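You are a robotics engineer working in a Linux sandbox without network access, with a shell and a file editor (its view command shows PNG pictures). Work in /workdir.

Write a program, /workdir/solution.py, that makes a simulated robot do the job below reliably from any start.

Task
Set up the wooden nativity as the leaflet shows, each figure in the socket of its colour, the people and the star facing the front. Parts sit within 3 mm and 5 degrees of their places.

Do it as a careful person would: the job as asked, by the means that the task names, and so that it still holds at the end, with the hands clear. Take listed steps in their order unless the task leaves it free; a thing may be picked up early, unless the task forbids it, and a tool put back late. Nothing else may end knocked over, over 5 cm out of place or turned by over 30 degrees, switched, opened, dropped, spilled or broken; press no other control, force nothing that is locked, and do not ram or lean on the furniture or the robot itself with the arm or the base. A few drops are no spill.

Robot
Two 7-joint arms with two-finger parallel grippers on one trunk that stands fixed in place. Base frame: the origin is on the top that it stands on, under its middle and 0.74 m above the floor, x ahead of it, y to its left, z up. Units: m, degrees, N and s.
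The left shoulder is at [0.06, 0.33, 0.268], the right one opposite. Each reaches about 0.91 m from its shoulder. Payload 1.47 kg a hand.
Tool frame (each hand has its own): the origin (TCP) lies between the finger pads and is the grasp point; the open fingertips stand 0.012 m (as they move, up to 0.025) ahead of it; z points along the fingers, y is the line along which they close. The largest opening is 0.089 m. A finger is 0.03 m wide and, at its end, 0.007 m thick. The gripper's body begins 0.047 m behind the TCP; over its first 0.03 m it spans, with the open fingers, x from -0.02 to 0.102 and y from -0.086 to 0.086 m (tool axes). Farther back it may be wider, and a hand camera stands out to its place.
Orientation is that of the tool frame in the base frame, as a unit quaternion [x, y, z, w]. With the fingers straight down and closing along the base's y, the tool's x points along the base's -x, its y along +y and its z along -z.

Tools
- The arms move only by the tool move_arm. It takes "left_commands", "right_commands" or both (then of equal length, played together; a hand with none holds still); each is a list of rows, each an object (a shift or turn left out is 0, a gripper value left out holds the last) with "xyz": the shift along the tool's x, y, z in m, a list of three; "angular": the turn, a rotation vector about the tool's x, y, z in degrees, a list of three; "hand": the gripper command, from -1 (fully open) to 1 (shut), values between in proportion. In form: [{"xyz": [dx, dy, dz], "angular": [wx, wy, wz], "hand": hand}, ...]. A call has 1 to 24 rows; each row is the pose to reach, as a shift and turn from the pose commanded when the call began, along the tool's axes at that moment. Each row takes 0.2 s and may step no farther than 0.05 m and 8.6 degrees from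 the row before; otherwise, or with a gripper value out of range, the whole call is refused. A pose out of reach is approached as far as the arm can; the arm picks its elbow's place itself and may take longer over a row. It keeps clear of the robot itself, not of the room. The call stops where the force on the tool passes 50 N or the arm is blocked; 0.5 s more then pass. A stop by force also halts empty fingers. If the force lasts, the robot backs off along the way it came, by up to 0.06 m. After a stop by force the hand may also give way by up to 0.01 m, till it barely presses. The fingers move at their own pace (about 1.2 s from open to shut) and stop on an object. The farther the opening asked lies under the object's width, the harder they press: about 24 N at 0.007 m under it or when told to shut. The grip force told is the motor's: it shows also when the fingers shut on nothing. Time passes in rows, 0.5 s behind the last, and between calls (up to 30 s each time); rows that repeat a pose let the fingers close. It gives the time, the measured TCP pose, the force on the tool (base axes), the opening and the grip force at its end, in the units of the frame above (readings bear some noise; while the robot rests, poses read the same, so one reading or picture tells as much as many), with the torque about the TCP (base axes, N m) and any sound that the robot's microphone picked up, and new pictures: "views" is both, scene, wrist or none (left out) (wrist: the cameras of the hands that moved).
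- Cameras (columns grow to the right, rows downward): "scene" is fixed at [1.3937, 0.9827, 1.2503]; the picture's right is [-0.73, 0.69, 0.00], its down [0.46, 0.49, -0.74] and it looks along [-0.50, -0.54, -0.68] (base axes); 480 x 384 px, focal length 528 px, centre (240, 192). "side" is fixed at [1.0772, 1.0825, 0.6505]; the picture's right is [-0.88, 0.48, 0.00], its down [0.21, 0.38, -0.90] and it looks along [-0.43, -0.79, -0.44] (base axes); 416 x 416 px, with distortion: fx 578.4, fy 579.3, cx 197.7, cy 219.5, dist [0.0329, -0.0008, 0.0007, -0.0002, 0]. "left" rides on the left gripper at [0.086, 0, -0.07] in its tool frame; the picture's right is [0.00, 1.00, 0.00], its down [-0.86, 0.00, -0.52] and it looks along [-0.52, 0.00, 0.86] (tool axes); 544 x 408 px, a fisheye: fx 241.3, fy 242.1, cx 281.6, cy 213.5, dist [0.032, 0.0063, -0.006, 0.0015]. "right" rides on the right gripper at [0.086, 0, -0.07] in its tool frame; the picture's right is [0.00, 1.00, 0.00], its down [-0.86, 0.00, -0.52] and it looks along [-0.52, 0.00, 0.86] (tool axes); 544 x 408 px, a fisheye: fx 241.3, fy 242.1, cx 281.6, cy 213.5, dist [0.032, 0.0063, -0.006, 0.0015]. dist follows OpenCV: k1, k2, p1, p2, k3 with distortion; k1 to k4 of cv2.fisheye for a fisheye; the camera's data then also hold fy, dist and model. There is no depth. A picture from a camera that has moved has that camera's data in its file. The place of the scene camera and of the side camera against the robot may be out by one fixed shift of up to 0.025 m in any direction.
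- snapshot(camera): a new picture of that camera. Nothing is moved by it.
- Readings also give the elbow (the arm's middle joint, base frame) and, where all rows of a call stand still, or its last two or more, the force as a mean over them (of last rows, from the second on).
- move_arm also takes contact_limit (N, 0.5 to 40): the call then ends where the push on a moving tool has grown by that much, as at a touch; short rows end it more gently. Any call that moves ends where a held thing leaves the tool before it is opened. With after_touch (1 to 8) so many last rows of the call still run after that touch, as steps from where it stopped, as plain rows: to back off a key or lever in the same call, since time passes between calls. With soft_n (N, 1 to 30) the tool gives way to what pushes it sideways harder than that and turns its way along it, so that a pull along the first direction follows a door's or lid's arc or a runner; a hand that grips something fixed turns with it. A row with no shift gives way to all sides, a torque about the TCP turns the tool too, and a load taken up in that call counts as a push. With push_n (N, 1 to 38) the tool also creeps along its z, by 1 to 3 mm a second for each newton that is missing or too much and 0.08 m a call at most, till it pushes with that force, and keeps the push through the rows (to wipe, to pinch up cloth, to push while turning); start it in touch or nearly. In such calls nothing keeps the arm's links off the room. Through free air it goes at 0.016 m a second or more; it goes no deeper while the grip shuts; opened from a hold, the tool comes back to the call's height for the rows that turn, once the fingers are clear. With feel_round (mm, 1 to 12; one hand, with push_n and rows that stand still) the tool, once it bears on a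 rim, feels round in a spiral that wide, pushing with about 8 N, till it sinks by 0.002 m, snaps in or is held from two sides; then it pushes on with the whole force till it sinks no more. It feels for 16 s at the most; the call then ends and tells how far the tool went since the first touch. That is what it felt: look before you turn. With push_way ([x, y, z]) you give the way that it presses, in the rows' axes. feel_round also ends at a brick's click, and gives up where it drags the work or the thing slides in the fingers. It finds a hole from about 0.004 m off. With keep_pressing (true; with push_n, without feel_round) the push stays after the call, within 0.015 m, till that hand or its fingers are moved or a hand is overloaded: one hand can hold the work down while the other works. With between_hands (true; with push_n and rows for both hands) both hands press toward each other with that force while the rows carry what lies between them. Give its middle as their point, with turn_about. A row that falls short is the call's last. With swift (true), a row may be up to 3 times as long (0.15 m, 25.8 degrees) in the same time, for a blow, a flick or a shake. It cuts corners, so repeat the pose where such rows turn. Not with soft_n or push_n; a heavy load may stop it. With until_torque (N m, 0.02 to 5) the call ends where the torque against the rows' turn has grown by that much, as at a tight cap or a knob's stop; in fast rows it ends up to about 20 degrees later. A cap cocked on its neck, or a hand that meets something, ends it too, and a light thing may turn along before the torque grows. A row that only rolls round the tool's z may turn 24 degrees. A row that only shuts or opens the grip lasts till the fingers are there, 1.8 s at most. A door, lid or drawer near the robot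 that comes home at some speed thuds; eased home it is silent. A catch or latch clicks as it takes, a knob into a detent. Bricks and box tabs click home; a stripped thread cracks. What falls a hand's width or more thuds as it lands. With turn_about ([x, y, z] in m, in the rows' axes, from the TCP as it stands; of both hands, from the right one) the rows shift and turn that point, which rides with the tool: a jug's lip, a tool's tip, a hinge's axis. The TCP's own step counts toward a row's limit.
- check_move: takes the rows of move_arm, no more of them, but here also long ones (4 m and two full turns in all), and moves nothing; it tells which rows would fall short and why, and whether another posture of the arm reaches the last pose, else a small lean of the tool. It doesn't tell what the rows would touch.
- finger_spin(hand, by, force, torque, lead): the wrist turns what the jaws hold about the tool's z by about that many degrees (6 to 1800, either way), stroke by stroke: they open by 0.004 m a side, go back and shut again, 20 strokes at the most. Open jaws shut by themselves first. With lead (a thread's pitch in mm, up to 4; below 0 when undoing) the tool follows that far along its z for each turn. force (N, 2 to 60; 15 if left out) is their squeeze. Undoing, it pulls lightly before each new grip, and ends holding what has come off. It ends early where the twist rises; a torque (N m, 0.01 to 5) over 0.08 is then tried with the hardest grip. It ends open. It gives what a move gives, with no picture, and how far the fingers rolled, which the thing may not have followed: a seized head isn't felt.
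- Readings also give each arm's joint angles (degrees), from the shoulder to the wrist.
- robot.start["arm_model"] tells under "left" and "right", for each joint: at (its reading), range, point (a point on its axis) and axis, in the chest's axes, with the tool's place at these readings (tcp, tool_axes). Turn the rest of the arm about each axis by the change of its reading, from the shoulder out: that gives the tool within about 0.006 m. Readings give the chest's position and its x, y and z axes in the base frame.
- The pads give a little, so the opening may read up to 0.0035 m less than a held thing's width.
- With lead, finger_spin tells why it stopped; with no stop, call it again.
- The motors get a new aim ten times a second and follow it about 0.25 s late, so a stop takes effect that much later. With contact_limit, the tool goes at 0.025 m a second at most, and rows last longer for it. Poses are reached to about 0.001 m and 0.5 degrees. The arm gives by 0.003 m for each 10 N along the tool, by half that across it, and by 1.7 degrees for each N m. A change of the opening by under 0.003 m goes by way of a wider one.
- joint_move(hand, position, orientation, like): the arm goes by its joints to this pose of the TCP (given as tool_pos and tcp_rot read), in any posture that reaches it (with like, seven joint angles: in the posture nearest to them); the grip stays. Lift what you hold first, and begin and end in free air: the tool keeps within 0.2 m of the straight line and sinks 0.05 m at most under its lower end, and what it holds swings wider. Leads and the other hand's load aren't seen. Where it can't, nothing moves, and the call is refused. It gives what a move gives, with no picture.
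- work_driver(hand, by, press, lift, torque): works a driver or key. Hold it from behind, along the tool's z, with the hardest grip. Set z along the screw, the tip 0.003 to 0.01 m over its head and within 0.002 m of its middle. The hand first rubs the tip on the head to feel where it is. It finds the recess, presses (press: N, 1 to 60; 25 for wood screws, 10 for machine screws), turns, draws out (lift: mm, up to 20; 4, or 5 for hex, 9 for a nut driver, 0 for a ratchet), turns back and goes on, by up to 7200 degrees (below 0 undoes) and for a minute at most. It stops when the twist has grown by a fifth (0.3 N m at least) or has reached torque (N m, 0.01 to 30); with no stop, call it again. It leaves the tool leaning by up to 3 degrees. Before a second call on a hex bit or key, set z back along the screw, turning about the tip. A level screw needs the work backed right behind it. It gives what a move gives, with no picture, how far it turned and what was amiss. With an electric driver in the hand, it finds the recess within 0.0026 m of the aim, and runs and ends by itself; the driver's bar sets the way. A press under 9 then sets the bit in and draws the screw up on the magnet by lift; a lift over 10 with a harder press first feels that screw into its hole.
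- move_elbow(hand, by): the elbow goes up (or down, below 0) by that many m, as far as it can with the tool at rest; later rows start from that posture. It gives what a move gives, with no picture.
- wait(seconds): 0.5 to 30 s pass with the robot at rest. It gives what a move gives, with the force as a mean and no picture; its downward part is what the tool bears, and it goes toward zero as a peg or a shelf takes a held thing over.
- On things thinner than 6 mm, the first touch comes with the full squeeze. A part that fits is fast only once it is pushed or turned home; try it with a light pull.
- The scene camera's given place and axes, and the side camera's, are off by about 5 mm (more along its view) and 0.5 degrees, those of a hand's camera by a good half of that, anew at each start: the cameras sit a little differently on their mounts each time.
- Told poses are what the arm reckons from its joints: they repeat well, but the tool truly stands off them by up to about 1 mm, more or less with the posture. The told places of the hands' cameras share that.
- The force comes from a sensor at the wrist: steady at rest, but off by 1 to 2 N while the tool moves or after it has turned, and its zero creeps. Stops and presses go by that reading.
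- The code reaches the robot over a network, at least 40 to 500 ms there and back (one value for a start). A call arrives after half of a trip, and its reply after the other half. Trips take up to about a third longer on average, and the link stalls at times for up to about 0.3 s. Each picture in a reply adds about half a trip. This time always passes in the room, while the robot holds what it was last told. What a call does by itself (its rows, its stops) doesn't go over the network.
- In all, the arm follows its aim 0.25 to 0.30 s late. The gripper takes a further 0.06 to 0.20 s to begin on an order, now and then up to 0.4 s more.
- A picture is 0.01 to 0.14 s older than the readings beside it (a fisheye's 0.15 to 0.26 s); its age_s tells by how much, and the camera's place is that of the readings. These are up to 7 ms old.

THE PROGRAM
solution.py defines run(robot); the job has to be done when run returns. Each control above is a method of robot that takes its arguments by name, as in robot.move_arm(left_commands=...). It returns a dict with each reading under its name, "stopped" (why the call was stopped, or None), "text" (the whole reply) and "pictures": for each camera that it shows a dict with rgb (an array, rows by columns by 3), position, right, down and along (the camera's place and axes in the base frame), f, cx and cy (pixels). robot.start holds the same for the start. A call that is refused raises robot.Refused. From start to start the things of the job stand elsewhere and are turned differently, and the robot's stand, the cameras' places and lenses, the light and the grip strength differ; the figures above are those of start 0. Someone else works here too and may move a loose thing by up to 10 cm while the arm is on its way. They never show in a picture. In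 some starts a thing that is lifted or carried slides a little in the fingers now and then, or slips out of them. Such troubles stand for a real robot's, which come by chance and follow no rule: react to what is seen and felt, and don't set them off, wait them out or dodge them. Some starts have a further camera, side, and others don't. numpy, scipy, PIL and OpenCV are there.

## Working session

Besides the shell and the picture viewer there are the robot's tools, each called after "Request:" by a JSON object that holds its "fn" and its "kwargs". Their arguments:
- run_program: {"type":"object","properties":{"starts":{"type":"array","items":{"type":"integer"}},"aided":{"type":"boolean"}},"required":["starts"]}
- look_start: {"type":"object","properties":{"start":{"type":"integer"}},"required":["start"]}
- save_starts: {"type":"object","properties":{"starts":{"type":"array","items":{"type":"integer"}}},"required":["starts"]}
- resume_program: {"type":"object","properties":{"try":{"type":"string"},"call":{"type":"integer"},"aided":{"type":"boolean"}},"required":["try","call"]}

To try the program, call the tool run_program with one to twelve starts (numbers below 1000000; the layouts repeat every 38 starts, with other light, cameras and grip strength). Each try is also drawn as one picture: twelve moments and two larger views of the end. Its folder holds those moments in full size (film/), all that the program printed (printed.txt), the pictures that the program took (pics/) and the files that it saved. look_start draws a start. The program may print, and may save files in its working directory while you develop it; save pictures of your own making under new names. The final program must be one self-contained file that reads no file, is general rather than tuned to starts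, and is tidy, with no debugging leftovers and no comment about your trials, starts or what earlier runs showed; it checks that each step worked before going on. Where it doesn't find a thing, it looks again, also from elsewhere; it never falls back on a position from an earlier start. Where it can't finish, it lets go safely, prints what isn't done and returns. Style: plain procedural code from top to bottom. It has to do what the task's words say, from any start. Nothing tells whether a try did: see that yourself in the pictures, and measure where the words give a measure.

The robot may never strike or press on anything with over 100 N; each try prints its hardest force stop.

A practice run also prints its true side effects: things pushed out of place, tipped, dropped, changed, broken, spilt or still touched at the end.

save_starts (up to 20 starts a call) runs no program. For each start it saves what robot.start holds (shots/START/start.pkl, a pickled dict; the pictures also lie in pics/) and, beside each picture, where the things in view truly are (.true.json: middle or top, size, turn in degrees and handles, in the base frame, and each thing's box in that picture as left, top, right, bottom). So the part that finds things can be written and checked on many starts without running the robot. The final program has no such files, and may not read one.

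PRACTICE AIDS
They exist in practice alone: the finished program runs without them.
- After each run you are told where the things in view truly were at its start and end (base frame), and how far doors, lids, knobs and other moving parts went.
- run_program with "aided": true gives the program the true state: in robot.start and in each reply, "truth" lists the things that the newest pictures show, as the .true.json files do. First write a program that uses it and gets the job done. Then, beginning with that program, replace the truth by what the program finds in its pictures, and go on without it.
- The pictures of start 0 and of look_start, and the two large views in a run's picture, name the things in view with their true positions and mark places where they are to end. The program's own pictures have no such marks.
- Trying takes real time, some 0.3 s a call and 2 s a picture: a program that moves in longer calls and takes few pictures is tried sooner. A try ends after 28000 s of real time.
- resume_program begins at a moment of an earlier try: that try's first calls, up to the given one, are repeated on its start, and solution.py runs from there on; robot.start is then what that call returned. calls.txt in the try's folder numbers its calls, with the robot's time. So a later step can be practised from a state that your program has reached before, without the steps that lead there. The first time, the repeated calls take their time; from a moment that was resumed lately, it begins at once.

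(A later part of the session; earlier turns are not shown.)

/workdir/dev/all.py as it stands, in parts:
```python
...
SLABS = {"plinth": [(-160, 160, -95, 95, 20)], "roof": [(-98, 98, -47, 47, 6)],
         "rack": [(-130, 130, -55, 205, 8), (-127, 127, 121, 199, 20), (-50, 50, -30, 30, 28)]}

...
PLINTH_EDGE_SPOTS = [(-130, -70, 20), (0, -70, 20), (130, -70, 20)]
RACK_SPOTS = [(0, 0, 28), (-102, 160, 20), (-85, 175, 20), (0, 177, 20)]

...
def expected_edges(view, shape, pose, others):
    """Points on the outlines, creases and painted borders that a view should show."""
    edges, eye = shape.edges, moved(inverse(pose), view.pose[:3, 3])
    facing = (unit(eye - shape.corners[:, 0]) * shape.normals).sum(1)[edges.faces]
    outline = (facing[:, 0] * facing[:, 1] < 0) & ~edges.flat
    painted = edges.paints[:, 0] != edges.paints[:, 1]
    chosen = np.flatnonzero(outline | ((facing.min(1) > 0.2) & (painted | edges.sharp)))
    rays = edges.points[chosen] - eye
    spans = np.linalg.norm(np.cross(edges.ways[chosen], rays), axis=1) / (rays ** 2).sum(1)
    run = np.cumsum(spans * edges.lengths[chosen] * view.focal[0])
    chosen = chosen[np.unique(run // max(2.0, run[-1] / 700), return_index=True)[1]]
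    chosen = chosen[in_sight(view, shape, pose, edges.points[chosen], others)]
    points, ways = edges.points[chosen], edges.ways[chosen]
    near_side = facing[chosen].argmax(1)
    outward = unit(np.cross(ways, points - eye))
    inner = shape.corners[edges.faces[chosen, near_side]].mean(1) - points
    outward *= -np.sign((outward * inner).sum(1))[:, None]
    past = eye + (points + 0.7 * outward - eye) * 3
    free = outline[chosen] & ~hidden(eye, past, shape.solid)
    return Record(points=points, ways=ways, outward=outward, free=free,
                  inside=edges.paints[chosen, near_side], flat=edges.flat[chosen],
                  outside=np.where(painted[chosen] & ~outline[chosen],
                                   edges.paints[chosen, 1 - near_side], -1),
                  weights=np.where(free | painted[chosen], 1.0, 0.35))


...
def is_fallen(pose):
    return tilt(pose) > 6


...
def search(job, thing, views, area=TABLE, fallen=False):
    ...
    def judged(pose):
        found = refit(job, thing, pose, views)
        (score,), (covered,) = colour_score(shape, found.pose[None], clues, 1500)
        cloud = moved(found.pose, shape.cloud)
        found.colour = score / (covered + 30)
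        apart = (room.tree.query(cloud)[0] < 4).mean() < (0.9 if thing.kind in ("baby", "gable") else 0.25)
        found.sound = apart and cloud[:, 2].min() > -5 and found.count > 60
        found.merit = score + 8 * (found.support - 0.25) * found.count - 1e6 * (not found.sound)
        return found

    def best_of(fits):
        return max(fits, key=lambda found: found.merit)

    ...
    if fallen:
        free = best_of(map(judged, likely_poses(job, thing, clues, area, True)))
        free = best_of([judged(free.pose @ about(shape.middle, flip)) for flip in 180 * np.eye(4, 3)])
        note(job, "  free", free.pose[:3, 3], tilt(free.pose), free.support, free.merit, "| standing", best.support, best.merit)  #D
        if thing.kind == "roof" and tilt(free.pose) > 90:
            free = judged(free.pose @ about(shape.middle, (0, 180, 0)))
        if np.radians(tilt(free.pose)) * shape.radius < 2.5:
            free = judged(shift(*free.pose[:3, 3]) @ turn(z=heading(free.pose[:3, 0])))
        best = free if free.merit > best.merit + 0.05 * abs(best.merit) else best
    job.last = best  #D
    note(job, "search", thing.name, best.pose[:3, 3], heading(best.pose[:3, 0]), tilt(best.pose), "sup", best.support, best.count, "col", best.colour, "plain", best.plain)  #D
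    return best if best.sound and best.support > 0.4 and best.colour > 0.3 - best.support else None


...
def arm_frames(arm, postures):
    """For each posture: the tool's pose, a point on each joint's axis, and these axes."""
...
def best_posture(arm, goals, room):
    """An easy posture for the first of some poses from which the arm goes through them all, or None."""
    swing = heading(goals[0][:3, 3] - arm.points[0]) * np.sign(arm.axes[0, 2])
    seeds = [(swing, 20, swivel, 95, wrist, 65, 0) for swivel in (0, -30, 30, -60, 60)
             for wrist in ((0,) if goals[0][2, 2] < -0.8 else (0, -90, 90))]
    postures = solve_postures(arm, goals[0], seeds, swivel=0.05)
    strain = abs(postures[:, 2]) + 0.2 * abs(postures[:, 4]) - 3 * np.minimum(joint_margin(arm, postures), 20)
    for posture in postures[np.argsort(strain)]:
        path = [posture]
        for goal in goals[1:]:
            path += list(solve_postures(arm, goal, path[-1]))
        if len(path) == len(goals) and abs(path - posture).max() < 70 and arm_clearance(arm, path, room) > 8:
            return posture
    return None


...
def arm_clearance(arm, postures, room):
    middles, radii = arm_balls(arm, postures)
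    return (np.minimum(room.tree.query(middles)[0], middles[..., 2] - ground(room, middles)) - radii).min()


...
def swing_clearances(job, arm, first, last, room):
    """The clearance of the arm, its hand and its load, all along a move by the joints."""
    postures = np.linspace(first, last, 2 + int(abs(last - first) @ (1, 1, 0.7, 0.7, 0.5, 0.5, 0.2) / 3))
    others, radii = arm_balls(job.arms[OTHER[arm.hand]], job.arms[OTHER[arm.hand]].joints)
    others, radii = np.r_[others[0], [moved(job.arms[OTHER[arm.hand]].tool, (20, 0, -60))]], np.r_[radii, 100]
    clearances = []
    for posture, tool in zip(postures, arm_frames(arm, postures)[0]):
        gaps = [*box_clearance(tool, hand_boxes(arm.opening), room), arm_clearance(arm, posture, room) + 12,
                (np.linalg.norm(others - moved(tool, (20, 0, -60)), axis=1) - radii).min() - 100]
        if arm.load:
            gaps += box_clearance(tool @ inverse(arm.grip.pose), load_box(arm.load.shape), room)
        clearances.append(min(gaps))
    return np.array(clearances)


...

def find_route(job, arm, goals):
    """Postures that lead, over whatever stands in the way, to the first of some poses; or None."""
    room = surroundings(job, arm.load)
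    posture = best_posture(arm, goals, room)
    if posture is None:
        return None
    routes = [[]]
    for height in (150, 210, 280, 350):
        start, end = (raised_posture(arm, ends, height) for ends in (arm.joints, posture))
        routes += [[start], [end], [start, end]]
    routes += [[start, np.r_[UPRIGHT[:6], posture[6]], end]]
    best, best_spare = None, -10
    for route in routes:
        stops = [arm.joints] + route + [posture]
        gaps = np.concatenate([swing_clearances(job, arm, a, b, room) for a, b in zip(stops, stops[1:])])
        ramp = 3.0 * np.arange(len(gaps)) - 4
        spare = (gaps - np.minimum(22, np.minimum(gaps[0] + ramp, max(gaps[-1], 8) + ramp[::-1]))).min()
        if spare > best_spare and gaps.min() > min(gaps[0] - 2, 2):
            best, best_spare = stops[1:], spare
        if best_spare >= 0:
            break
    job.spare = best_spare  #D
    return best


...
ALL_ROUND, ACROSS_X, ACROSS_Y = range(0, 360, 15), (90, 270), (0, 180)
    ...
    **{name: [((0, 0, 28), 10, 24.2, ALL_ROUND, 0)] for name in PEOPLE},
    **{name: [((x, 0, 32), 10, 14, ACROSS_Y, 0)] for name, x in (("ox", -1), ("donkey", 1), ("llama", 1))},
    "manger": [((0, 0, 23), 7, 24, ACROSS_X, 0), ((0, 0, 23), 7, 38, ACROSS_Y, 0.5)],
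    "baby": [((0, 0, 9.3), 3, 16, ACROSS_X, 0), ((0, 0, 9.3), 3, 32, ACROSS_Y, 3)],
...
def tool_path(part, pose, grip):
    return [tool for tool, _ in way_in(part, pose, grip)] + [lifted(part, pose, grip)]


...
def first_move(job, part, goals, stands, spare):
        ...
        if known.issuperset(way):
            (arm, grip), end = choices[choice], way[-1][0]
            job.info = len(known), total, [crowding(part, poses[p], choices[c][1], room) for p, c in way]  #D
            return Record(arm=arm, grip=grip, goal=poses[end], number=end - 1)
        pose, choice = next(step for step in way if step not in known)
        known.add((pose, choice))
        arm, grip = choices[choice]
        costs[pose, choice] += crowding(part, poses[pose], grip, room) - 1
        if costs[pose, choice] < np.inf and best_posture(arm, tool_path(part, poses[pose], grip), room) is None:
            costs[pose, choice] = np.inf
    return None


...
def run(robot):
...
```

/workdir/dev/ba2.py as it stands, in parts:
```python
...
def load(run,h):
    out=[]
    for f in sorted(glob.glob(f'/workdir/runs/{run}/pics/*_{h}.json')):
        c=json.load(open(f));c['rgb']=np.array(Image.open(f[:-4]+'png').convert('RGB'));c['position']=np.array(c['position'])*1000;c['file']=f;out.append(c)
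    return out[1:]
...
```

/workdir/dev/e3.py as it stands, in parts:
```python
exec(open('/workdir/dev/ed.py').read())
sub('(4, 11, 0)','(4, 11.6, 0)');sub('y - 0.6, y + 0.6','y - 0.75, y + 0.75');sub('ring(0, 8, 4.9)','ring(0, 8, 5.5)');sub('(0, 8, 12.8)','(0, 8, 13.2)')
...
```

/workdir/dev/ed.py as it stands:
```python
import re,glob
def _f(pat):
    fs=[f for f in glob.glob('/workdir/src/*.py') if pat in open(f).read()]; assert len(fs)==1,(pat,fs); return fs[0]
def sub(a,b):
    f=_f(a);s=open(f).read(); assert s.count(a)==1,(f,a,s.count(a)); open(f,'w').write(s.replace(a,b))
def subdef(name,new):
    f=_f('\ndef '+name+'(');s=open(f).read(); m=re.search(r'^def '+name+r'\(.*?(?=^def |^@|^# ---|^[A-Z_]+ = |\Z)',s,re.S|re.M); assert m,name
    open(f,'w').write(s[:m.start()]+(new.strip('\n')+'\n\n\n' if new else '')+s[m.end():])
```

```bash
cd /workdir && cat > dev/rv.py <<'EOF'
import glob,re,sys
for d in sorted(glob.glob(f'/workdir/runs/{sys.argv[1]}*')):
    L=[l.split() for l in open(d+'/log.txt')];out=[]
    for i,w in enumerate(L):
        if w[1:3]==['last','look']: break
        if w[1]=='see':
            sup=float(w[w.index('sup')+1]);r=float(w[-1])
            if sup<max(.5,r+.04):
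                nxt=[x for x in L[i+1:i+40] if x[1] in('off','shut','TROUBLE')][:1]
                n=' '.join(nxt[0][1:2]+nxt[0][-2:]) if nxt and nxt[0][1]=='off' else nxt and nxt[0][1]
                out.append(f"{w[0]} {w[2]} {sup}/{r} {n}")
    print(d[-11:],'; '.join(out));print()
EOF
python3 dev/rv.py 017; grep -h "held" runs/017*/log.txt | awk '$NF==2' | sed 's/\[[^]]*\]//; s/  */ /g; s/\[ /[/g' | cut -c1-90 | head -60
```

```text
017_start55 93.2 manger 0.67/0.68 shut; 104.6 manger 0.11/0.18 off 476.32 22.19; 123.2 manger 0.7/0.68 shut; 165.7 baby 0.62/0.63 shut; 239.7 father 0.83/0.82 off 343.99 90.61; 332.6 donkey 0.67/0.66 shut; 385.8 donkey 0.58/0.6 off 1.24 2.13; 440.9 left 0.73/0.73 shut; 677.1 gable 0.65/0.67 shut; 707.5 star 0.62/0.59 shut; 901.5 purple 0.77/0.78 off 105.22 0.36

017_start59 108.1 manger 0.69/0.74 shut; 128.5 manger 0.36/0.5 off 78.52 179.71; 160.1 manger 0.68/0.65 shut; 201.4 manger 0.66/0.66 shut; 383.1 baby 0.66/0.66 shut; 569.6 ox 0.69/0.72 shut; 676.6 donkey 0.54/0.53 shut; 735.7 donkey 0.39/0.62 off 4.73 9.66; 809.0 donkey 0.66/0.66 off 0.97 1.27; 917.1 left 0.76/0.77 shut; 957.2 right 0.78/0.76 shut; 1081.0 roof 0.55/0.58 off 376.71 5.48; 1098.2 roof 0.52/0.62 off 376.71 5.48; 1103.0 roof 0.62/0.73 shut; 1152.3 gable 0.71/0.7 shut; 1212.2 star 0.66/0.69 off 0.19 1.28; 1540.1 red 0.75/0.76 off 364.76 173.54; 1561.6 red 0.72/0.76 off 364.76 173.54

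017_start67 193.2 manger 0.13/0.27 off 10.45 41.31; 273.3 manger 0.7/0.66 off 0.21 0.69; 277.9 baby 0.64/0.66 shut; 304.4 baby 0.52/0.5 off 1.11 0.39; 406.8 ox 0.58/0.69 shut; 444.3 donkey 0.61/0.65 shut; 491.1 wall 0.77/0.84 shut; 546.8 left 0.23/0.23 []; 686.0 right 0.73/0.72 shut; 817.9 roof 0.52/0.51 off 254.65 94.51; 832.7 roof 0.51/0.52 off 254.65 94.51; 878.8 roof 0.39/0.39 off 242.22 79.57; 893.6 roof 0.46/0.59 off 242.22 79.57; 900.5 roof 0.77/0.75 shut; 940.7 gable 0.64/0.69 shut; 969.8 star 0.68/0.69 shut; 996.6 star 0.68/0.7 off 2.22 1.99; 1010.9 star 0.69/0.71 off 2.22 1.99; 1324.2 red 0.2/0.22 off 1.23 14.33

017_start68 105.3 manger 0.5/0.67 shut; 231.2 manger 0.54/0.53 off 9.13 21.99; 249.0 manger 0.59/0.58 shut; 305.6 baby 0.65/0.69 shut; 444.2 ox 0.7/0.76 shut; 482.7 donkey 0.69/0.78 shut; 513.5 donkey 0.59/0.61 off 1.49 1.29; 539.3 donkey 0.61/0.63 off 1.49 1.29; 604.7 left 0.72/0.75 shut; 637.1 left 0.59/0.63 []; 774.3 left 0.4/0.37 TROUBLE; 854.6 left 0.28/0.71 off 14.89 1.1; 875.9 left 0.48/0.43 off 14.89 1.1; 881.0 left 0.65/0.65 shut; 911.2 left 0.64/0.62 off 14.81 17.68; 939.6 left 0.49/0.47 shut; 1138.2 right 0.64/0.67 shut; 1172.0 right 0.59/0.58 []; 1288.8 right 0.35/0.4 TROUBLE; 1402.7 right 0.35/0.38 TROUBLE; 1426.9 right 0.28/0.4 TROUBLE; 1867.4 gable 0.6/0.61 shut; 1900.3 gable 0.6/0.65 shut; 1931.0 gable 0.64/0.63 shut; 1962.0 gable 0.61/0.64 shut; 1992.9 gable 0.6/0.6 shut; 2024.3 gable 0.6/0.61 shut; 2055.4 gable 0.6/0.63 shut; 2086.5 gable 0.64/0.64 shut; 2117.2 gable 0.59/0.61 shut; 2148.0 gable 0.61/0.63 shut

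017_start82 167.4 baby 0.68/0.69 shut; 208.1 mother 0.73/0.72 off 348.06 0.27; 316.0 ox 0.68/0.76 shut; 434.6 left 0.74/0.74 shut; 472.1 right 0.74/0.77 shut; 617.2 roof 0.54/0.52 off 363.02 4.75; 684.9 gable 0.6/0.62 shut; 719.1 star 0.62/0.65 shut; 755.0 llama 0.59/0.55 shut; 852.4 llama 0.24/0.69 off 6.09 11.66

017_start90 211.4 manger 0.79/0.77 shut; 242.8 baby 0.61/0.66 shut; 257.2 baby 0.0/0.05 off 69.59 7.0; 385.9 ox 0.73/0.7 shut; 532.8 left 0.76/0.75 shut; 570.4 right 0.77/0.76 shut; 676.7 roof 0.56/0.53 off 359.97 0.99; 691.5 roof 0.49/0.42 off 359.97 0.99; 695.3 roof 0.65/0.67 shut; 727.0 roof 0.59/0.62 off 0.21 1.81; 741.4 roof 0.57/0.58 off 0.21 1.81; 783.2 star 0.66/0.66 shut; 804.8 star 0.71/0.72 off 1.7 0.97; 862.7 llama 0.63/0.64 shut

 362.1 held 0.5 146 | slid [0.94 -0.09 -0.53] [0.01 -0.02 -0.01] 0.52 2
 530.5 held 0.55 190 | slid [2.09 -0.05 -0.63] [0. 0.32 -0.01] 0.57 2
 240.2 held 0.7 221 | slid [0.85 -0.78 0.77] [-0.39 -1.35 -0.15] 0.74 2
 304.7 held 0.61 264 | slid [0. -0.1 -1.77] [-0.09 -3.49 -0. ] 0.7 2
 612.4 held 0.38 129 | slid [-1.94 0.04 3.71] [-0. -0.79 0. ] 0.44 2
 645.7 held 0.32 126 | slid [2.31 0.01 -2.98] [-0. -2.47 0. ] 0.41 2
 713.0 held 0.45 139 | slid [-2.18 -0.07 5.8 ] [0.01 9.63 -0. ] 0.5 2
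 788.2 held 0.42 142 | slid [-0.68 -0.92 0.38] [-0.14 2.07 -0.72] 0.72 2
 893.0 held 0.48 451 | slid [0.15 -0.14 3.36] [-0. -0.5 -0.03] 0.64 2
1299.7 held 0.68 127 | slid [0.58 -0.03 -0.18] [0. -2.05 0. ] 0.72 2
1465.3 held 0.63 129 | slid [1.7 0.02 -1.41] [-0. -0.95 0. ] 0.72 2
 119.2 held 0.53 187 | slid [-5.07 0.01 1.5 ] [-0. 11.78 -0. ] 0.61 2
 137.9 held 0.53 202 | slid [-0.91 0.01 -0.62] [-0. 5.03 0. ] 0.58 2
 156.2 held 0.42 169 | slid [2.41 -0.05 -2.2 ] [-0. 3.87 0. ] 0.51 2
 228.2 held 0.67 182 | slid [2.81 -0.85 -1.09] [0.94 -19.74 -0.89] 0.67 2
 463.3 held 0.49 142 | slid [-0.15 0.08 -0.87] [-0.01 -1.88 0. ] 0.55 2
 512.7 held 0.58 611 | slid [0.9 0.2 -0.26] [0.01 -0.15 0.06] 0.59 2
 706.6 held 0.53 210 | slid [-0.08 -0.09 -1.94] [-0. -0.04 -0.01] 0.63 2
 135.4 held 0.4 247 | slid [-0.63 0.17 -3.27] [-0.01 15.15 0.01] 0.7 2
 151.8 held 0.46 210 | slid [-1.17 0.04 1.22] [-0. -0.36 0. ] 0.48 2
 179.8 held 0.46 216 | slid [1.03 0.05 13.71] [-0. 32.36 0. ] 0.6 2
 208.6 held 0.29 148 | slid [5.26 -0.01 4.3 ] [0. -8.88 -0. ] 0.42 2
 273.2 held 0.58 239 | slid [-1. 0.59 -0.04] [-0.51 -2.49 -0.22] 0.65 2
 572.8 held 0.69 294 | slid [1.08 0.11 0.92] [-0. 0.16 0. ] 0.7 2
 581.0 held 0.74 306 | slid [0.21 -0.12 0.79] [-0. -0.16 -0.04] 0.75 2
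 823.3 held 0.44 211 | slid [2.94 -0.21 6.03] [-0.06 -2.01 -0.17] 0.51 2
 957.7 held 0.43 216 | slid [0.03 0.01 -5.2 ] [-0.02 2.45 -0.52] 0.59 2
 981.8 held 0.41 157 | slid [0.5 -0.01 2.17] [-0. 0.1 0. ] 0.49 2
1000.8 held 0.37 147 | slid [-0.07 0. 2.54] [0. -0.15 0. ] 0.51 2
2312.9 held 0.48 298 | slid [0.75 0.01 -1.25] [0.01 4.26 -0.01] 0.54 2
2894.4 held 0.31 158 | slid [-3.93 0.03 2.41] [0. 1.15 0. ] 0.38 2
 135.4 held 0.29 251 | slid [0.82 -1.32 -0.35] [-0.11 1.04 -0.61] 0.53 2
 510.2 held 0.57 184 | slid [0.37 -0.19 -1.02] [0. 0.37 -0.02] 0.6 2
 562.8 held 0.48 101 | slid [-1.06 0.1 1.04] [-0.02 0.15 -0. ] 0.49 2
 773.7 held 0.47 170 | slid [-0.94 -0.08 0.58] [-0. -0.4 -0. ] 0.5 2
 820.7 held 0.64 135 | slid [0. -0.06 -0.04] [0.01 -0.57 -0. ] 0.64 2
 826.5 held 0.38 131 | slid [-4.19 -0.02 3.96] [0. 12.24 -0. ] 0.48 2
 886.6 held 0.53 129 | slid [-1.65 -0.8 -0.06] [0.91 -2.02 0.13] 0.7 2
 908.0 held 0.5 126 | slid [1.5 0.01 -2.34] [-0. -0.24 0. ] 0.64 2
 925.1 held 0.55 109 | slid [-0.39 0.01 0.47] [0. -0.05 0. ] 0.61 2
 143.8 held 0.62 275 | slid [-0.44 -0.01 1.84] [0.36 -3.13 0.93] 0.66 2
 191.6 held 0.75 264 | slid [-1.36 0.27 0.1 ] [-0.28 0.34 -0.01] 0.77 2
 424.1 held 0.34 167 | slid [-7.09 0.01 14.56] [0. 16.75 -0. ] 0.59 2
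 510.0 held 0.67 496 | slid [0.36 0.12 0.19] [0.03 0.21 0.06] 0.67 2
 883.4 held 0.51 130 | slid [-0.34 0.01 -1.42] [0. -3.2 0. ] 0.62 2
 899.0 held 0.5 125 | slid [1.29 0.02 0.32] [0. 3.27 -0. ] 0.55 2
```

```bash
cd /workdir && python3 -c "
import json,glob
d=json.load(open(glob.glob('shots/0/pics/*left.true.json')[0]));d=d if isinstance(d,list) else d['things'];print(d[1])"
python3 - <<'EOF'
exec(open('/workdir/dev/ed.py').read())
sub("run // max(2.0, run[-1] / 700)","run // max(2.0, run.max(initial=0) / 700)")
sub("(-127, 127, 121, 199, 20)","(-127, 127, 121, 199, 18)")
sub("[(0, 0, 28), (-102, 160, 20), (-85, 175, 20), (0, 177, 20)]","[(0, 0, 28), (-102, 160, 18), (-85, 175, 18), (0, 177, 18)]")
sub("arm_clearance(arm, path, room) > 8","arm_clearance(arm, path, room) > 15")
sub("arm_clearance(arm, posture, room) + 12,","arm_clearance(arm, posture, room) + 6,")
sub('''    **{name: [((x, 0, 32), 10, 14, ACROSS_Y, 0)] for name, x in (("ox", -1), ("donkey", 1), ("llama", 1))},
''','''    "ox": [((-1, 0, 32), 10, 14, ACROSS_Y, 0)],
    "donkey": [((1, 0, 32), 10, 14, ACROSS_Y, 0)],
    "llama": [((1, 0, 32), 10, 14, ACROSS_Y, 0), ((4, 0, 48), 10, 14, ACROSS_Y, 0.5)],
''')
# search
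sub('''        found.sound = apart and cloud[:, 2].min() > -5 and found.count > 60
        found.merit = score + 8 * (found.support - 0.25) * found.count - 1e6 * (not found.sound)
''','''        enough = 0.33 if found.colour > 1.6 and not is_fallen(found.pose) else max(0.4, 0.3 - found.colour)
        found.sound = apart and cloud[:, 2].min() > -5 and found.count > 60 and found.support > enough
        found.merit = (score + 8 * (found.support - 0.25) * found.count) * found.support
''')
sub("return max(fits, key=lambda found: found.merit)","return max(fits, key=lambda found: (found.sound, found.merit))")
sub("        best = free if free.merit > best.merit + 0.05 * abs(best.merit) else best\n","""        if not best.sound or (free.sound and free.merit > best.merit and free.support > best.support + 0.04):
            best = free
""")
sub("return best if best.sound and best.support > 0.4 and best.colour > 0.3 - best.support else None","return best if best.sound else None")
# travel
sub("def find_route(job, arm, goals):",'''def short_swings(arm, first, last):
    """Stops on the way between two postures, so close together that joint_move goes straight to each."""
    track = arm_frames(arm, np.linspace(first, last, 11))[0][:, :3, 3]
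    bulge = np.linalg.norm(track - np.linspace(track[0], track[-1], 11), axis=1).max()
    if bulge < 110 and track[:, 2].min() > track[[0, -1], 2].min() - 20:
        return [last]
    return short_swings(arm, first, (first + last) / 2) + short_swings(arm, (first + last) / 2, last)


def find_route(job, arm, goals):''')
sub("best, best_spare = stops[1:], spare","best, best_spare = sum((short_swings(arm, a, b) for a, b in zip(stops, stops[1:])), []), spare")
# plan
sub('''        if costs[pose, choice] < np.inf and best_posture(arm, tool_path(part, poses[pose], grip), room) is None:
            costs[pose, choice] = np.inf
''','''        if costs[pose, choice] < np.inf:
            posture = best_posture(arm, tool_path(part, poses[pose], grip), room)
            costs[pose, choice] += np.inf if posture is None else abs(posture[2]) // 25 / 2
''')
EOF
cat dev/pl.py; cat dev/sv.py
```

```text
{'name': 'painted back wall', 'centre': [0.428, -0.267, 0.057], 'size': [0.16, 0.008, 0.098], 'yaw': 90.0, 'tilt': 0, 'foot_top_z': [0.008, 0.106], 'box': [-3, 156, 36, 180]}
exec(open('/workdir/dev/lib.py').read())
def show(job,p,label):
    t=time.time()
    try:
        q=plan_for(job,p);g=q.grip;a,b=p.pose@g.pose,q.goal@g.pose
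        s=f"{q.arm.hand} {'final' if q.final else 'via tilt %.0f'%tilt(q.goal)} w{g.width} c{g.cost:.1f} lean {180-tilt(a):.0f}->{180-tilt(b):.0f} tip {moved(g.pose,(0,0,fingertip(g.width))).round(1)} n{job.info[0]} tot {job.info[1]:.1f}"
    except RuntimeError as e: s=str(e)
    print(label,p.name,s,f"{time.time()-t:.0f}s",flush=True)
if sys.argv[1]=='real':
    job,views,res=svload('015_start52');p=job.things['manger'];p.pose=search(job,p,views,around(p.pose,60),True).pose;show(job,p,'52')
    r='015_start46';job=job_at(r,'search left post',t=627.4);views=[views_at(r,job,t) for t in(600.1,606.6)];p=job.things['left post'];p.pose=search(job,p,views,around(p.pose,150),True).pose;show(job,p,'46')
else:
  for n in sys.argv[1:]:
    job=job_at('015_start43','===== '+n);p=job.things[n]
    for lab,R in (('side',turn(x=90)@turn(z=90*(n in('manger','baby')))),('upside',turn(x=180)))[:1+(n in('manger','baby'))]:
      for spot,yaw in(((680,100,0),30),((380,420,0),200)):
        A=R@shift(*-p.shape.middle);p.pose=shift(*spot)@turn(z=yaw)@shift(z=-moved(A,p.shape.solid)[...,2].min())@A;show(job,p,lab)
exec(open('/workdir/dev/lib.py').read())
# sv.py RUN... : replay the survey from recorded pictures
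def replay(run):
    s=int(run.split('start')[1]);st=pickle.load(open(f'/workdir/runs/{run}/first.pkl','rb'))
    job=newjob(None,0);job.arms={h:make_arm(st,h) for h in HANDS};take_readings(job,st)
    pics={h:[loadpic(f) for c,hh,f in sorted(runpics(run))[:26] if hh==h] for h in HANDS}
    def look_from(job,arm,poses):
        out=[]
        for T in poses:
            C=T@CAMERA;p=min(pics[arm.hand],key=lambda p:np.linalg.norm(np.array(p['position'])*1000-C[:3,3])+100*np.linalg.norm(p['along']-C[:3,2]))
            out.append(make_view(p,arm.mount,88.8,arm.gains))
        return out
    G=globals();G['look_from']=look_from;G['make_way']=lambda *a:None
    res={}
    def spy(job,thing,views,*a,**k):
        f=search0(job,thing,views,*a,**k);res[thing.name]=(f,job.last);job.views=views;return f
    G['search']=spy;t=time.time();survey0(job);tr=truth_of(s);line=f"{run} {time.time()-t:.0f}s pl {gap(job.things['plinth'].pose,tr['plinth'][0])[0]:.1f}"
    for p in job.parts:
        f,l=res[p.name];d=min([gap(l.pose,T)[0] for T in tr.get(p.kind,[])] or [0])
        if not f or d>3.5 or l.support<.48: line+=f" | {p.name}{'' if f else ' NONE'} d{d:.0f} s{l.support:.2f} c{l.colour:.1f}"
    print(line,flush=True)
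    pickle.dump(({n:t.pose for n,t in job.things.items()},[(v.picture,v.pose,[a.gains for a in job.arms.values()]) for v in job.views],{n:(l.pose,l.support,l.colour,l.count,l.plain) for n,(f,l) in res.items()}),open(f'/workdir/dev/sv_{run}.pkl','wb'))
search0=search
for r in sys.argv[1:]:
    try: replay(r)
    except RuntimeError as e: print(r,e)
```

```bash
cd /workdir && wc -l src/*.py && cat mk.sh && cat src/10_head.py src/25_hand.py
```

```text
   150 src/10_head.py
   320 src/20_shapes.py
    34 src/25_hand.py
   247 src/30_vision.py
   272 src/40_find.py
   284 src/50_arm.py
   233 src/60_look.py
   204 src/70_plan.py
   266 src/80_work.py
  2010 total
#!/bin/bash
# mk.sh [final|survey]
cd /workdir
if [ "$1" = final ]; then cat src/*.py | grep -v '#D$' | cat -s | python3 -c "
import sys,re
s=sys.stdin.read()
s=re.sub(r'\n\n(?=def |@functools|# -----)','\n\n\n',s)
s=re.sub(r'(# -----[^\n]*)\n\n\n',r'\1\n\n',s)
sys.stdout.write(s)" > solution.py
elif [ "$1" = survey ]; then cat src/*.py | sed 's/^SURVEY_ONLY = False/SURVEY_ONLY = True/' > solution.py
else cat src/*.py > solution.py; fi
python3 -m py_compile solution.py && wc -l solution.py
"""Set up the wooden nativity, step by step as its leaflet shows.

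Every part is found by fitting its shape to the hand cameras' pictures.  A grip is chosen that is
clear of all else both where the part is and where it goes, the part is measured again in the
fingers, eased into its place, and checked there.

Lengths are in mm and angles in degrees; poses are 4 x 4 matrices in the base frame.  A part's own
frame has its origin under the middle of its foot, z up, and its front towards -y.
"""
import functools
import itertools
from types import SimpleNamespace as Record

import cv2
import numpy as np
from scipy.ndimage import gaussian_filter
from scipy.optimize import least_squares
from scipy.spatial import cKDTree
from scipy.spatial.transform import Rotation

HANDS = ("left", "right")
SIDE = {"left": 1, "right": -1}
OTHER = {"left": "right", "right": "left"}
UP = np.array([0.0, 0.0, 1.0])
CORNERS = np.array(list(itertools.product((-1, 1), repeat=3)))
UPRIGHT = np.array([0.0, -15.0, 0.0, 110.0, 0.0, 85.0, 0.0])
STRETCHED = 38
PEOPLE = ("mother", "father", "angel", "red king", "green king", "purple king")
MARKED = ("mother", "father", "red king", "green king", "purple king", "roof", "gable")
TABLE = (150, 790, -680, 680)
SLABS = {"plinth": [(-160, 160, -95, 95, 20)], "roof": [(-98, 98, -47, 47, 6)],
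         "rack": [(-130, 130, -55, 205, 8), (-127, 127, 121, 199, 18), (-50, 50, -30, 30, 28)]}

# The leaflet's steps: name, kind, place on the plinth, how deep it goes in or on, what it rests on.
POSTS = ("left post", "right post")
STEPS = [
    ("manger", "manger", (0, 32, 8), 12, ()),
    ("baby", "baby", (0, 32, 32), 5, ()),
    ("mother", "mother", (-41, 40, 8), 12, ()),
    ("father", "father", (41, 40, 8), 12, ()),
    ("ox", "ox", (-121, 22, 8), 12, ()),
    ("donkey", "donkey", (121, 22, 8), 12, ()),
    ("wall", "wall", (0, 78, 8), 12, ()),
    ("left fence", "fence", (-121, 78, 8), 12, ()),
    ("right fence", "fence", (121, 78, 8), 12, ()),
    ("left post", "post", (-72, 8, 8), 12, ()),
    ("right post", "post", (72, 8, 8), 12, ()),
    ("roof", "roof", (0, 41, 106), 18, POSTS),
    ("gable", "gable", (0, 8, 112), 12, POSTS),
    ("star", "star", (0, 8, 154), 11, ("gable",)),
    ("llama", "llama", (-118, -56, 8), 12, ()),
    ("angel", "angel", (-48, -56, 8), 12, ()),
    ("red king", "red king", (40, -56, 8), 12, ()),
    ("green king", "green king", (85, -56, 8), 12, ()),
    ("purple king", "purple king", (130, -56, 8), 12, ())]
FIND_ORDER = ("roof", "wall", "post", "fence", "gable", "mother", "purple king", "green king",
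              "red king", "father", "ox", "donkey", "angel", "llama", "manger", "baby", "star")
SURVEY_ONLY = False  #D
RESUME = None  #D
ONLY = None  #D
MAX_TROUBLES = 4  #D
DROP = ()  #D
LOOKS_THE_SAME_AFTER = {"manger": 180, "fence": 180, "star": 180, "post": 30}
FREE_SPOTS = [(-4, -50, 20), (85, -22, 20), (-85, -24, 20), (0, -22, 20)]
PLINTH_EDGE_SPOTS = [(-130, -70, 20), (0, -70, 20), (130, -70, 20)]
RACK_SPOTS = [(0, 0, 28), (-102, 160, 18), (-85, 175, 18), (0, 177, 18)]


def note(job, *words):  #D
    import pickle  #D
    with open("log.txt", "a") as log, np.printoptions(precision=2, suppress=True, linewidth=200):  #D
        print(f"{job.time:6.1f}", *[round(w, 2) if isinstance(w, float) else w for w in words], file=log)  #D
    with open("states.pkl", "ab") as f:  #D
        pickle.dump(dict(time=job.time, tag=" ".join(map(str, words[:3])).strip(), poses={n: t.pose for n, t in job.things.items()}, vacated=job.vacated,  #D
                         arms={h: dict(tool=a.tool, joints=a.joints, mount=a.mount, gains=a.gains, opening=a.opening, parked=a.parked, grip=a.grip and vars(a.grip), load=a.load and a.load.name) for h, a in job.arms.items()}), f)  #D


def states_of(run):  #D
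    import pickle  #D
    f, out = open(f"/workdir/runs/{run}/states.pkl", "rb"), []  #D
    while f.peek(1): out.append(pickle.load(f))  #D
    return out  #D


def restore(job, state):  #D
    for n, pose in state["poses"].items(): (job.things.get(n) or add_thing(job, n, n, 0)).pose = pose  #D
    job.vacated, job.time = state["vacated"], state["time"]  #D
    for h, a in state["arms"].items():  #D
        vars(job.arms[h]).update({**a, "grip": a["grip"] and Record(**a["grip"]), "load": a["load"] and job.things[a["load"]]})  #D


# ---------------------------------------------------------------- poses

def shift(x=0.0, y=0.0, z=0.0):
    pose = np.eye(4)
    pose[:3, 3] = x, y, z
    return pose


def turn(x=0.0, y=0.0, z=0.0):
    """The turn with this rotation vector."""
    pose = np.eye(4)
    pose[:3, :3] = cv2.Rodrigues(np.radians([float(x), float(y), float(z)]))[0]
    return pose


def about(point, rotation):
    return shift(*point) @ turn(*rotation) @ shift(*-np.asarray(point))


def inverse(pose):
    return np.linalg.inv(pose)


def moved(pose, points):
    return np.asarray(points, float) @ pose[:3, :3].T + pose[:3, 3]


def unit(vectors):
    return vectors / (np.linalg.norm(vectors, axis=-1, keepdims=True) + 1e-12)


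def heading(vector):
    return np.degrees(np.arctan2(vector[1], vector[0]))


def bearing(angle):
    return turn(z=angle)[:3, 0]


def tilt(pose):
    return np.degrees(np.arccos(np.clip(pose[2, 2], -1, 1)))


def turn_between(first, second):
    """The rotation vector, in base axes, that turns the first pose into the second."""
    return Rotation.from_matrix(second[:3, :3] @ first[:3, :3].T).as_rotvec(degrees=True)


def gap(first, second, point=(0, 0, 0)):
    """How far apart two poses of one thing are: at one of its points, and in angle."""
    return (np.linalg.norm(moved(first, point) - moved(second, point)),
            np.linalg.norm(turn_between(first, second)))


def tool_pose(position, yaw, lean=0.0):
    """Fingers down and the camera on the side of yaw; a lean swings the fingers to that side."""
    return shift(*position) @ turn(z=yaw) @ turn(x=180) @ turn(y=lean)


# ---------------------------------------------------------------- the hand

WIDEST = 88.8
OFF_CENTRE = 0.4  # Squeezing fingers hold a thing this far along the tool's y.
CAMERA = shift(86, 0, -70) @ turn(y=-31.15) @ turn(z=90)


def fingertip(opening):
    """How far the fingertips stand ahead of the TCP: the fingers swing on 55 mm links."""
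    return np.sqrt(55 ** 2 - (opening / 2 - 8.9) ** 2) - 30


def hand_boxes(opening):
    """Middles and half sizes of boxes that hold the fingers, body and camera, in tool axes."""
    pad, tip = opening / 2, fingertip(opening)
    knuckle, bend = 53 + 0.39 * opening, -32 - 0.37 * opening
    finger = [(-15, 15, pad, pad + 7, tip - 13, tip), (-15, 15, pad, pad + 14, tip - 42, tip - 13),
              (-14, 14, pad + 1, pad + 26, tip - 56, tip - 42),
              (-8, 8, pad + 10, (pad + 26 + knuckle) / 2, bend - 10, tip - 50),
              (-8, 8, 40, knuckle, bend - 20, bend + 7)]
    boxes = finger + [(x0, x1, -y1, -y0, z0, z1) for x0, x1, y0, y1, z0, z1 in finger]
    boxes += [(-27, 27, -52, 52, -80, -45), (-37, 37, -51, 51, -150, -80),
              (-59, -30, -18, 18, -117, -77), (68, 108, -17, 17, -100, -61), (35, 85, -8, 8, -126, -86)]
    boxes = np.array(boxes, float).reshape(-1, 3, 2)
    return boxes.mean(2), (boxes[..., 1] - boxes[..., 0]) / 2


@functools.cache
def hand_shape(opening):
    """The hand as a shape that hides what it holds."""
    return make_shape([block(*np.c_[middle - half - (1, 0, 1), middle + half + (1, 0, 1)].ravel(), "black")
                       for middle, half in zip(*hand_boxes(opening)) if middle[0] < 50])
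```

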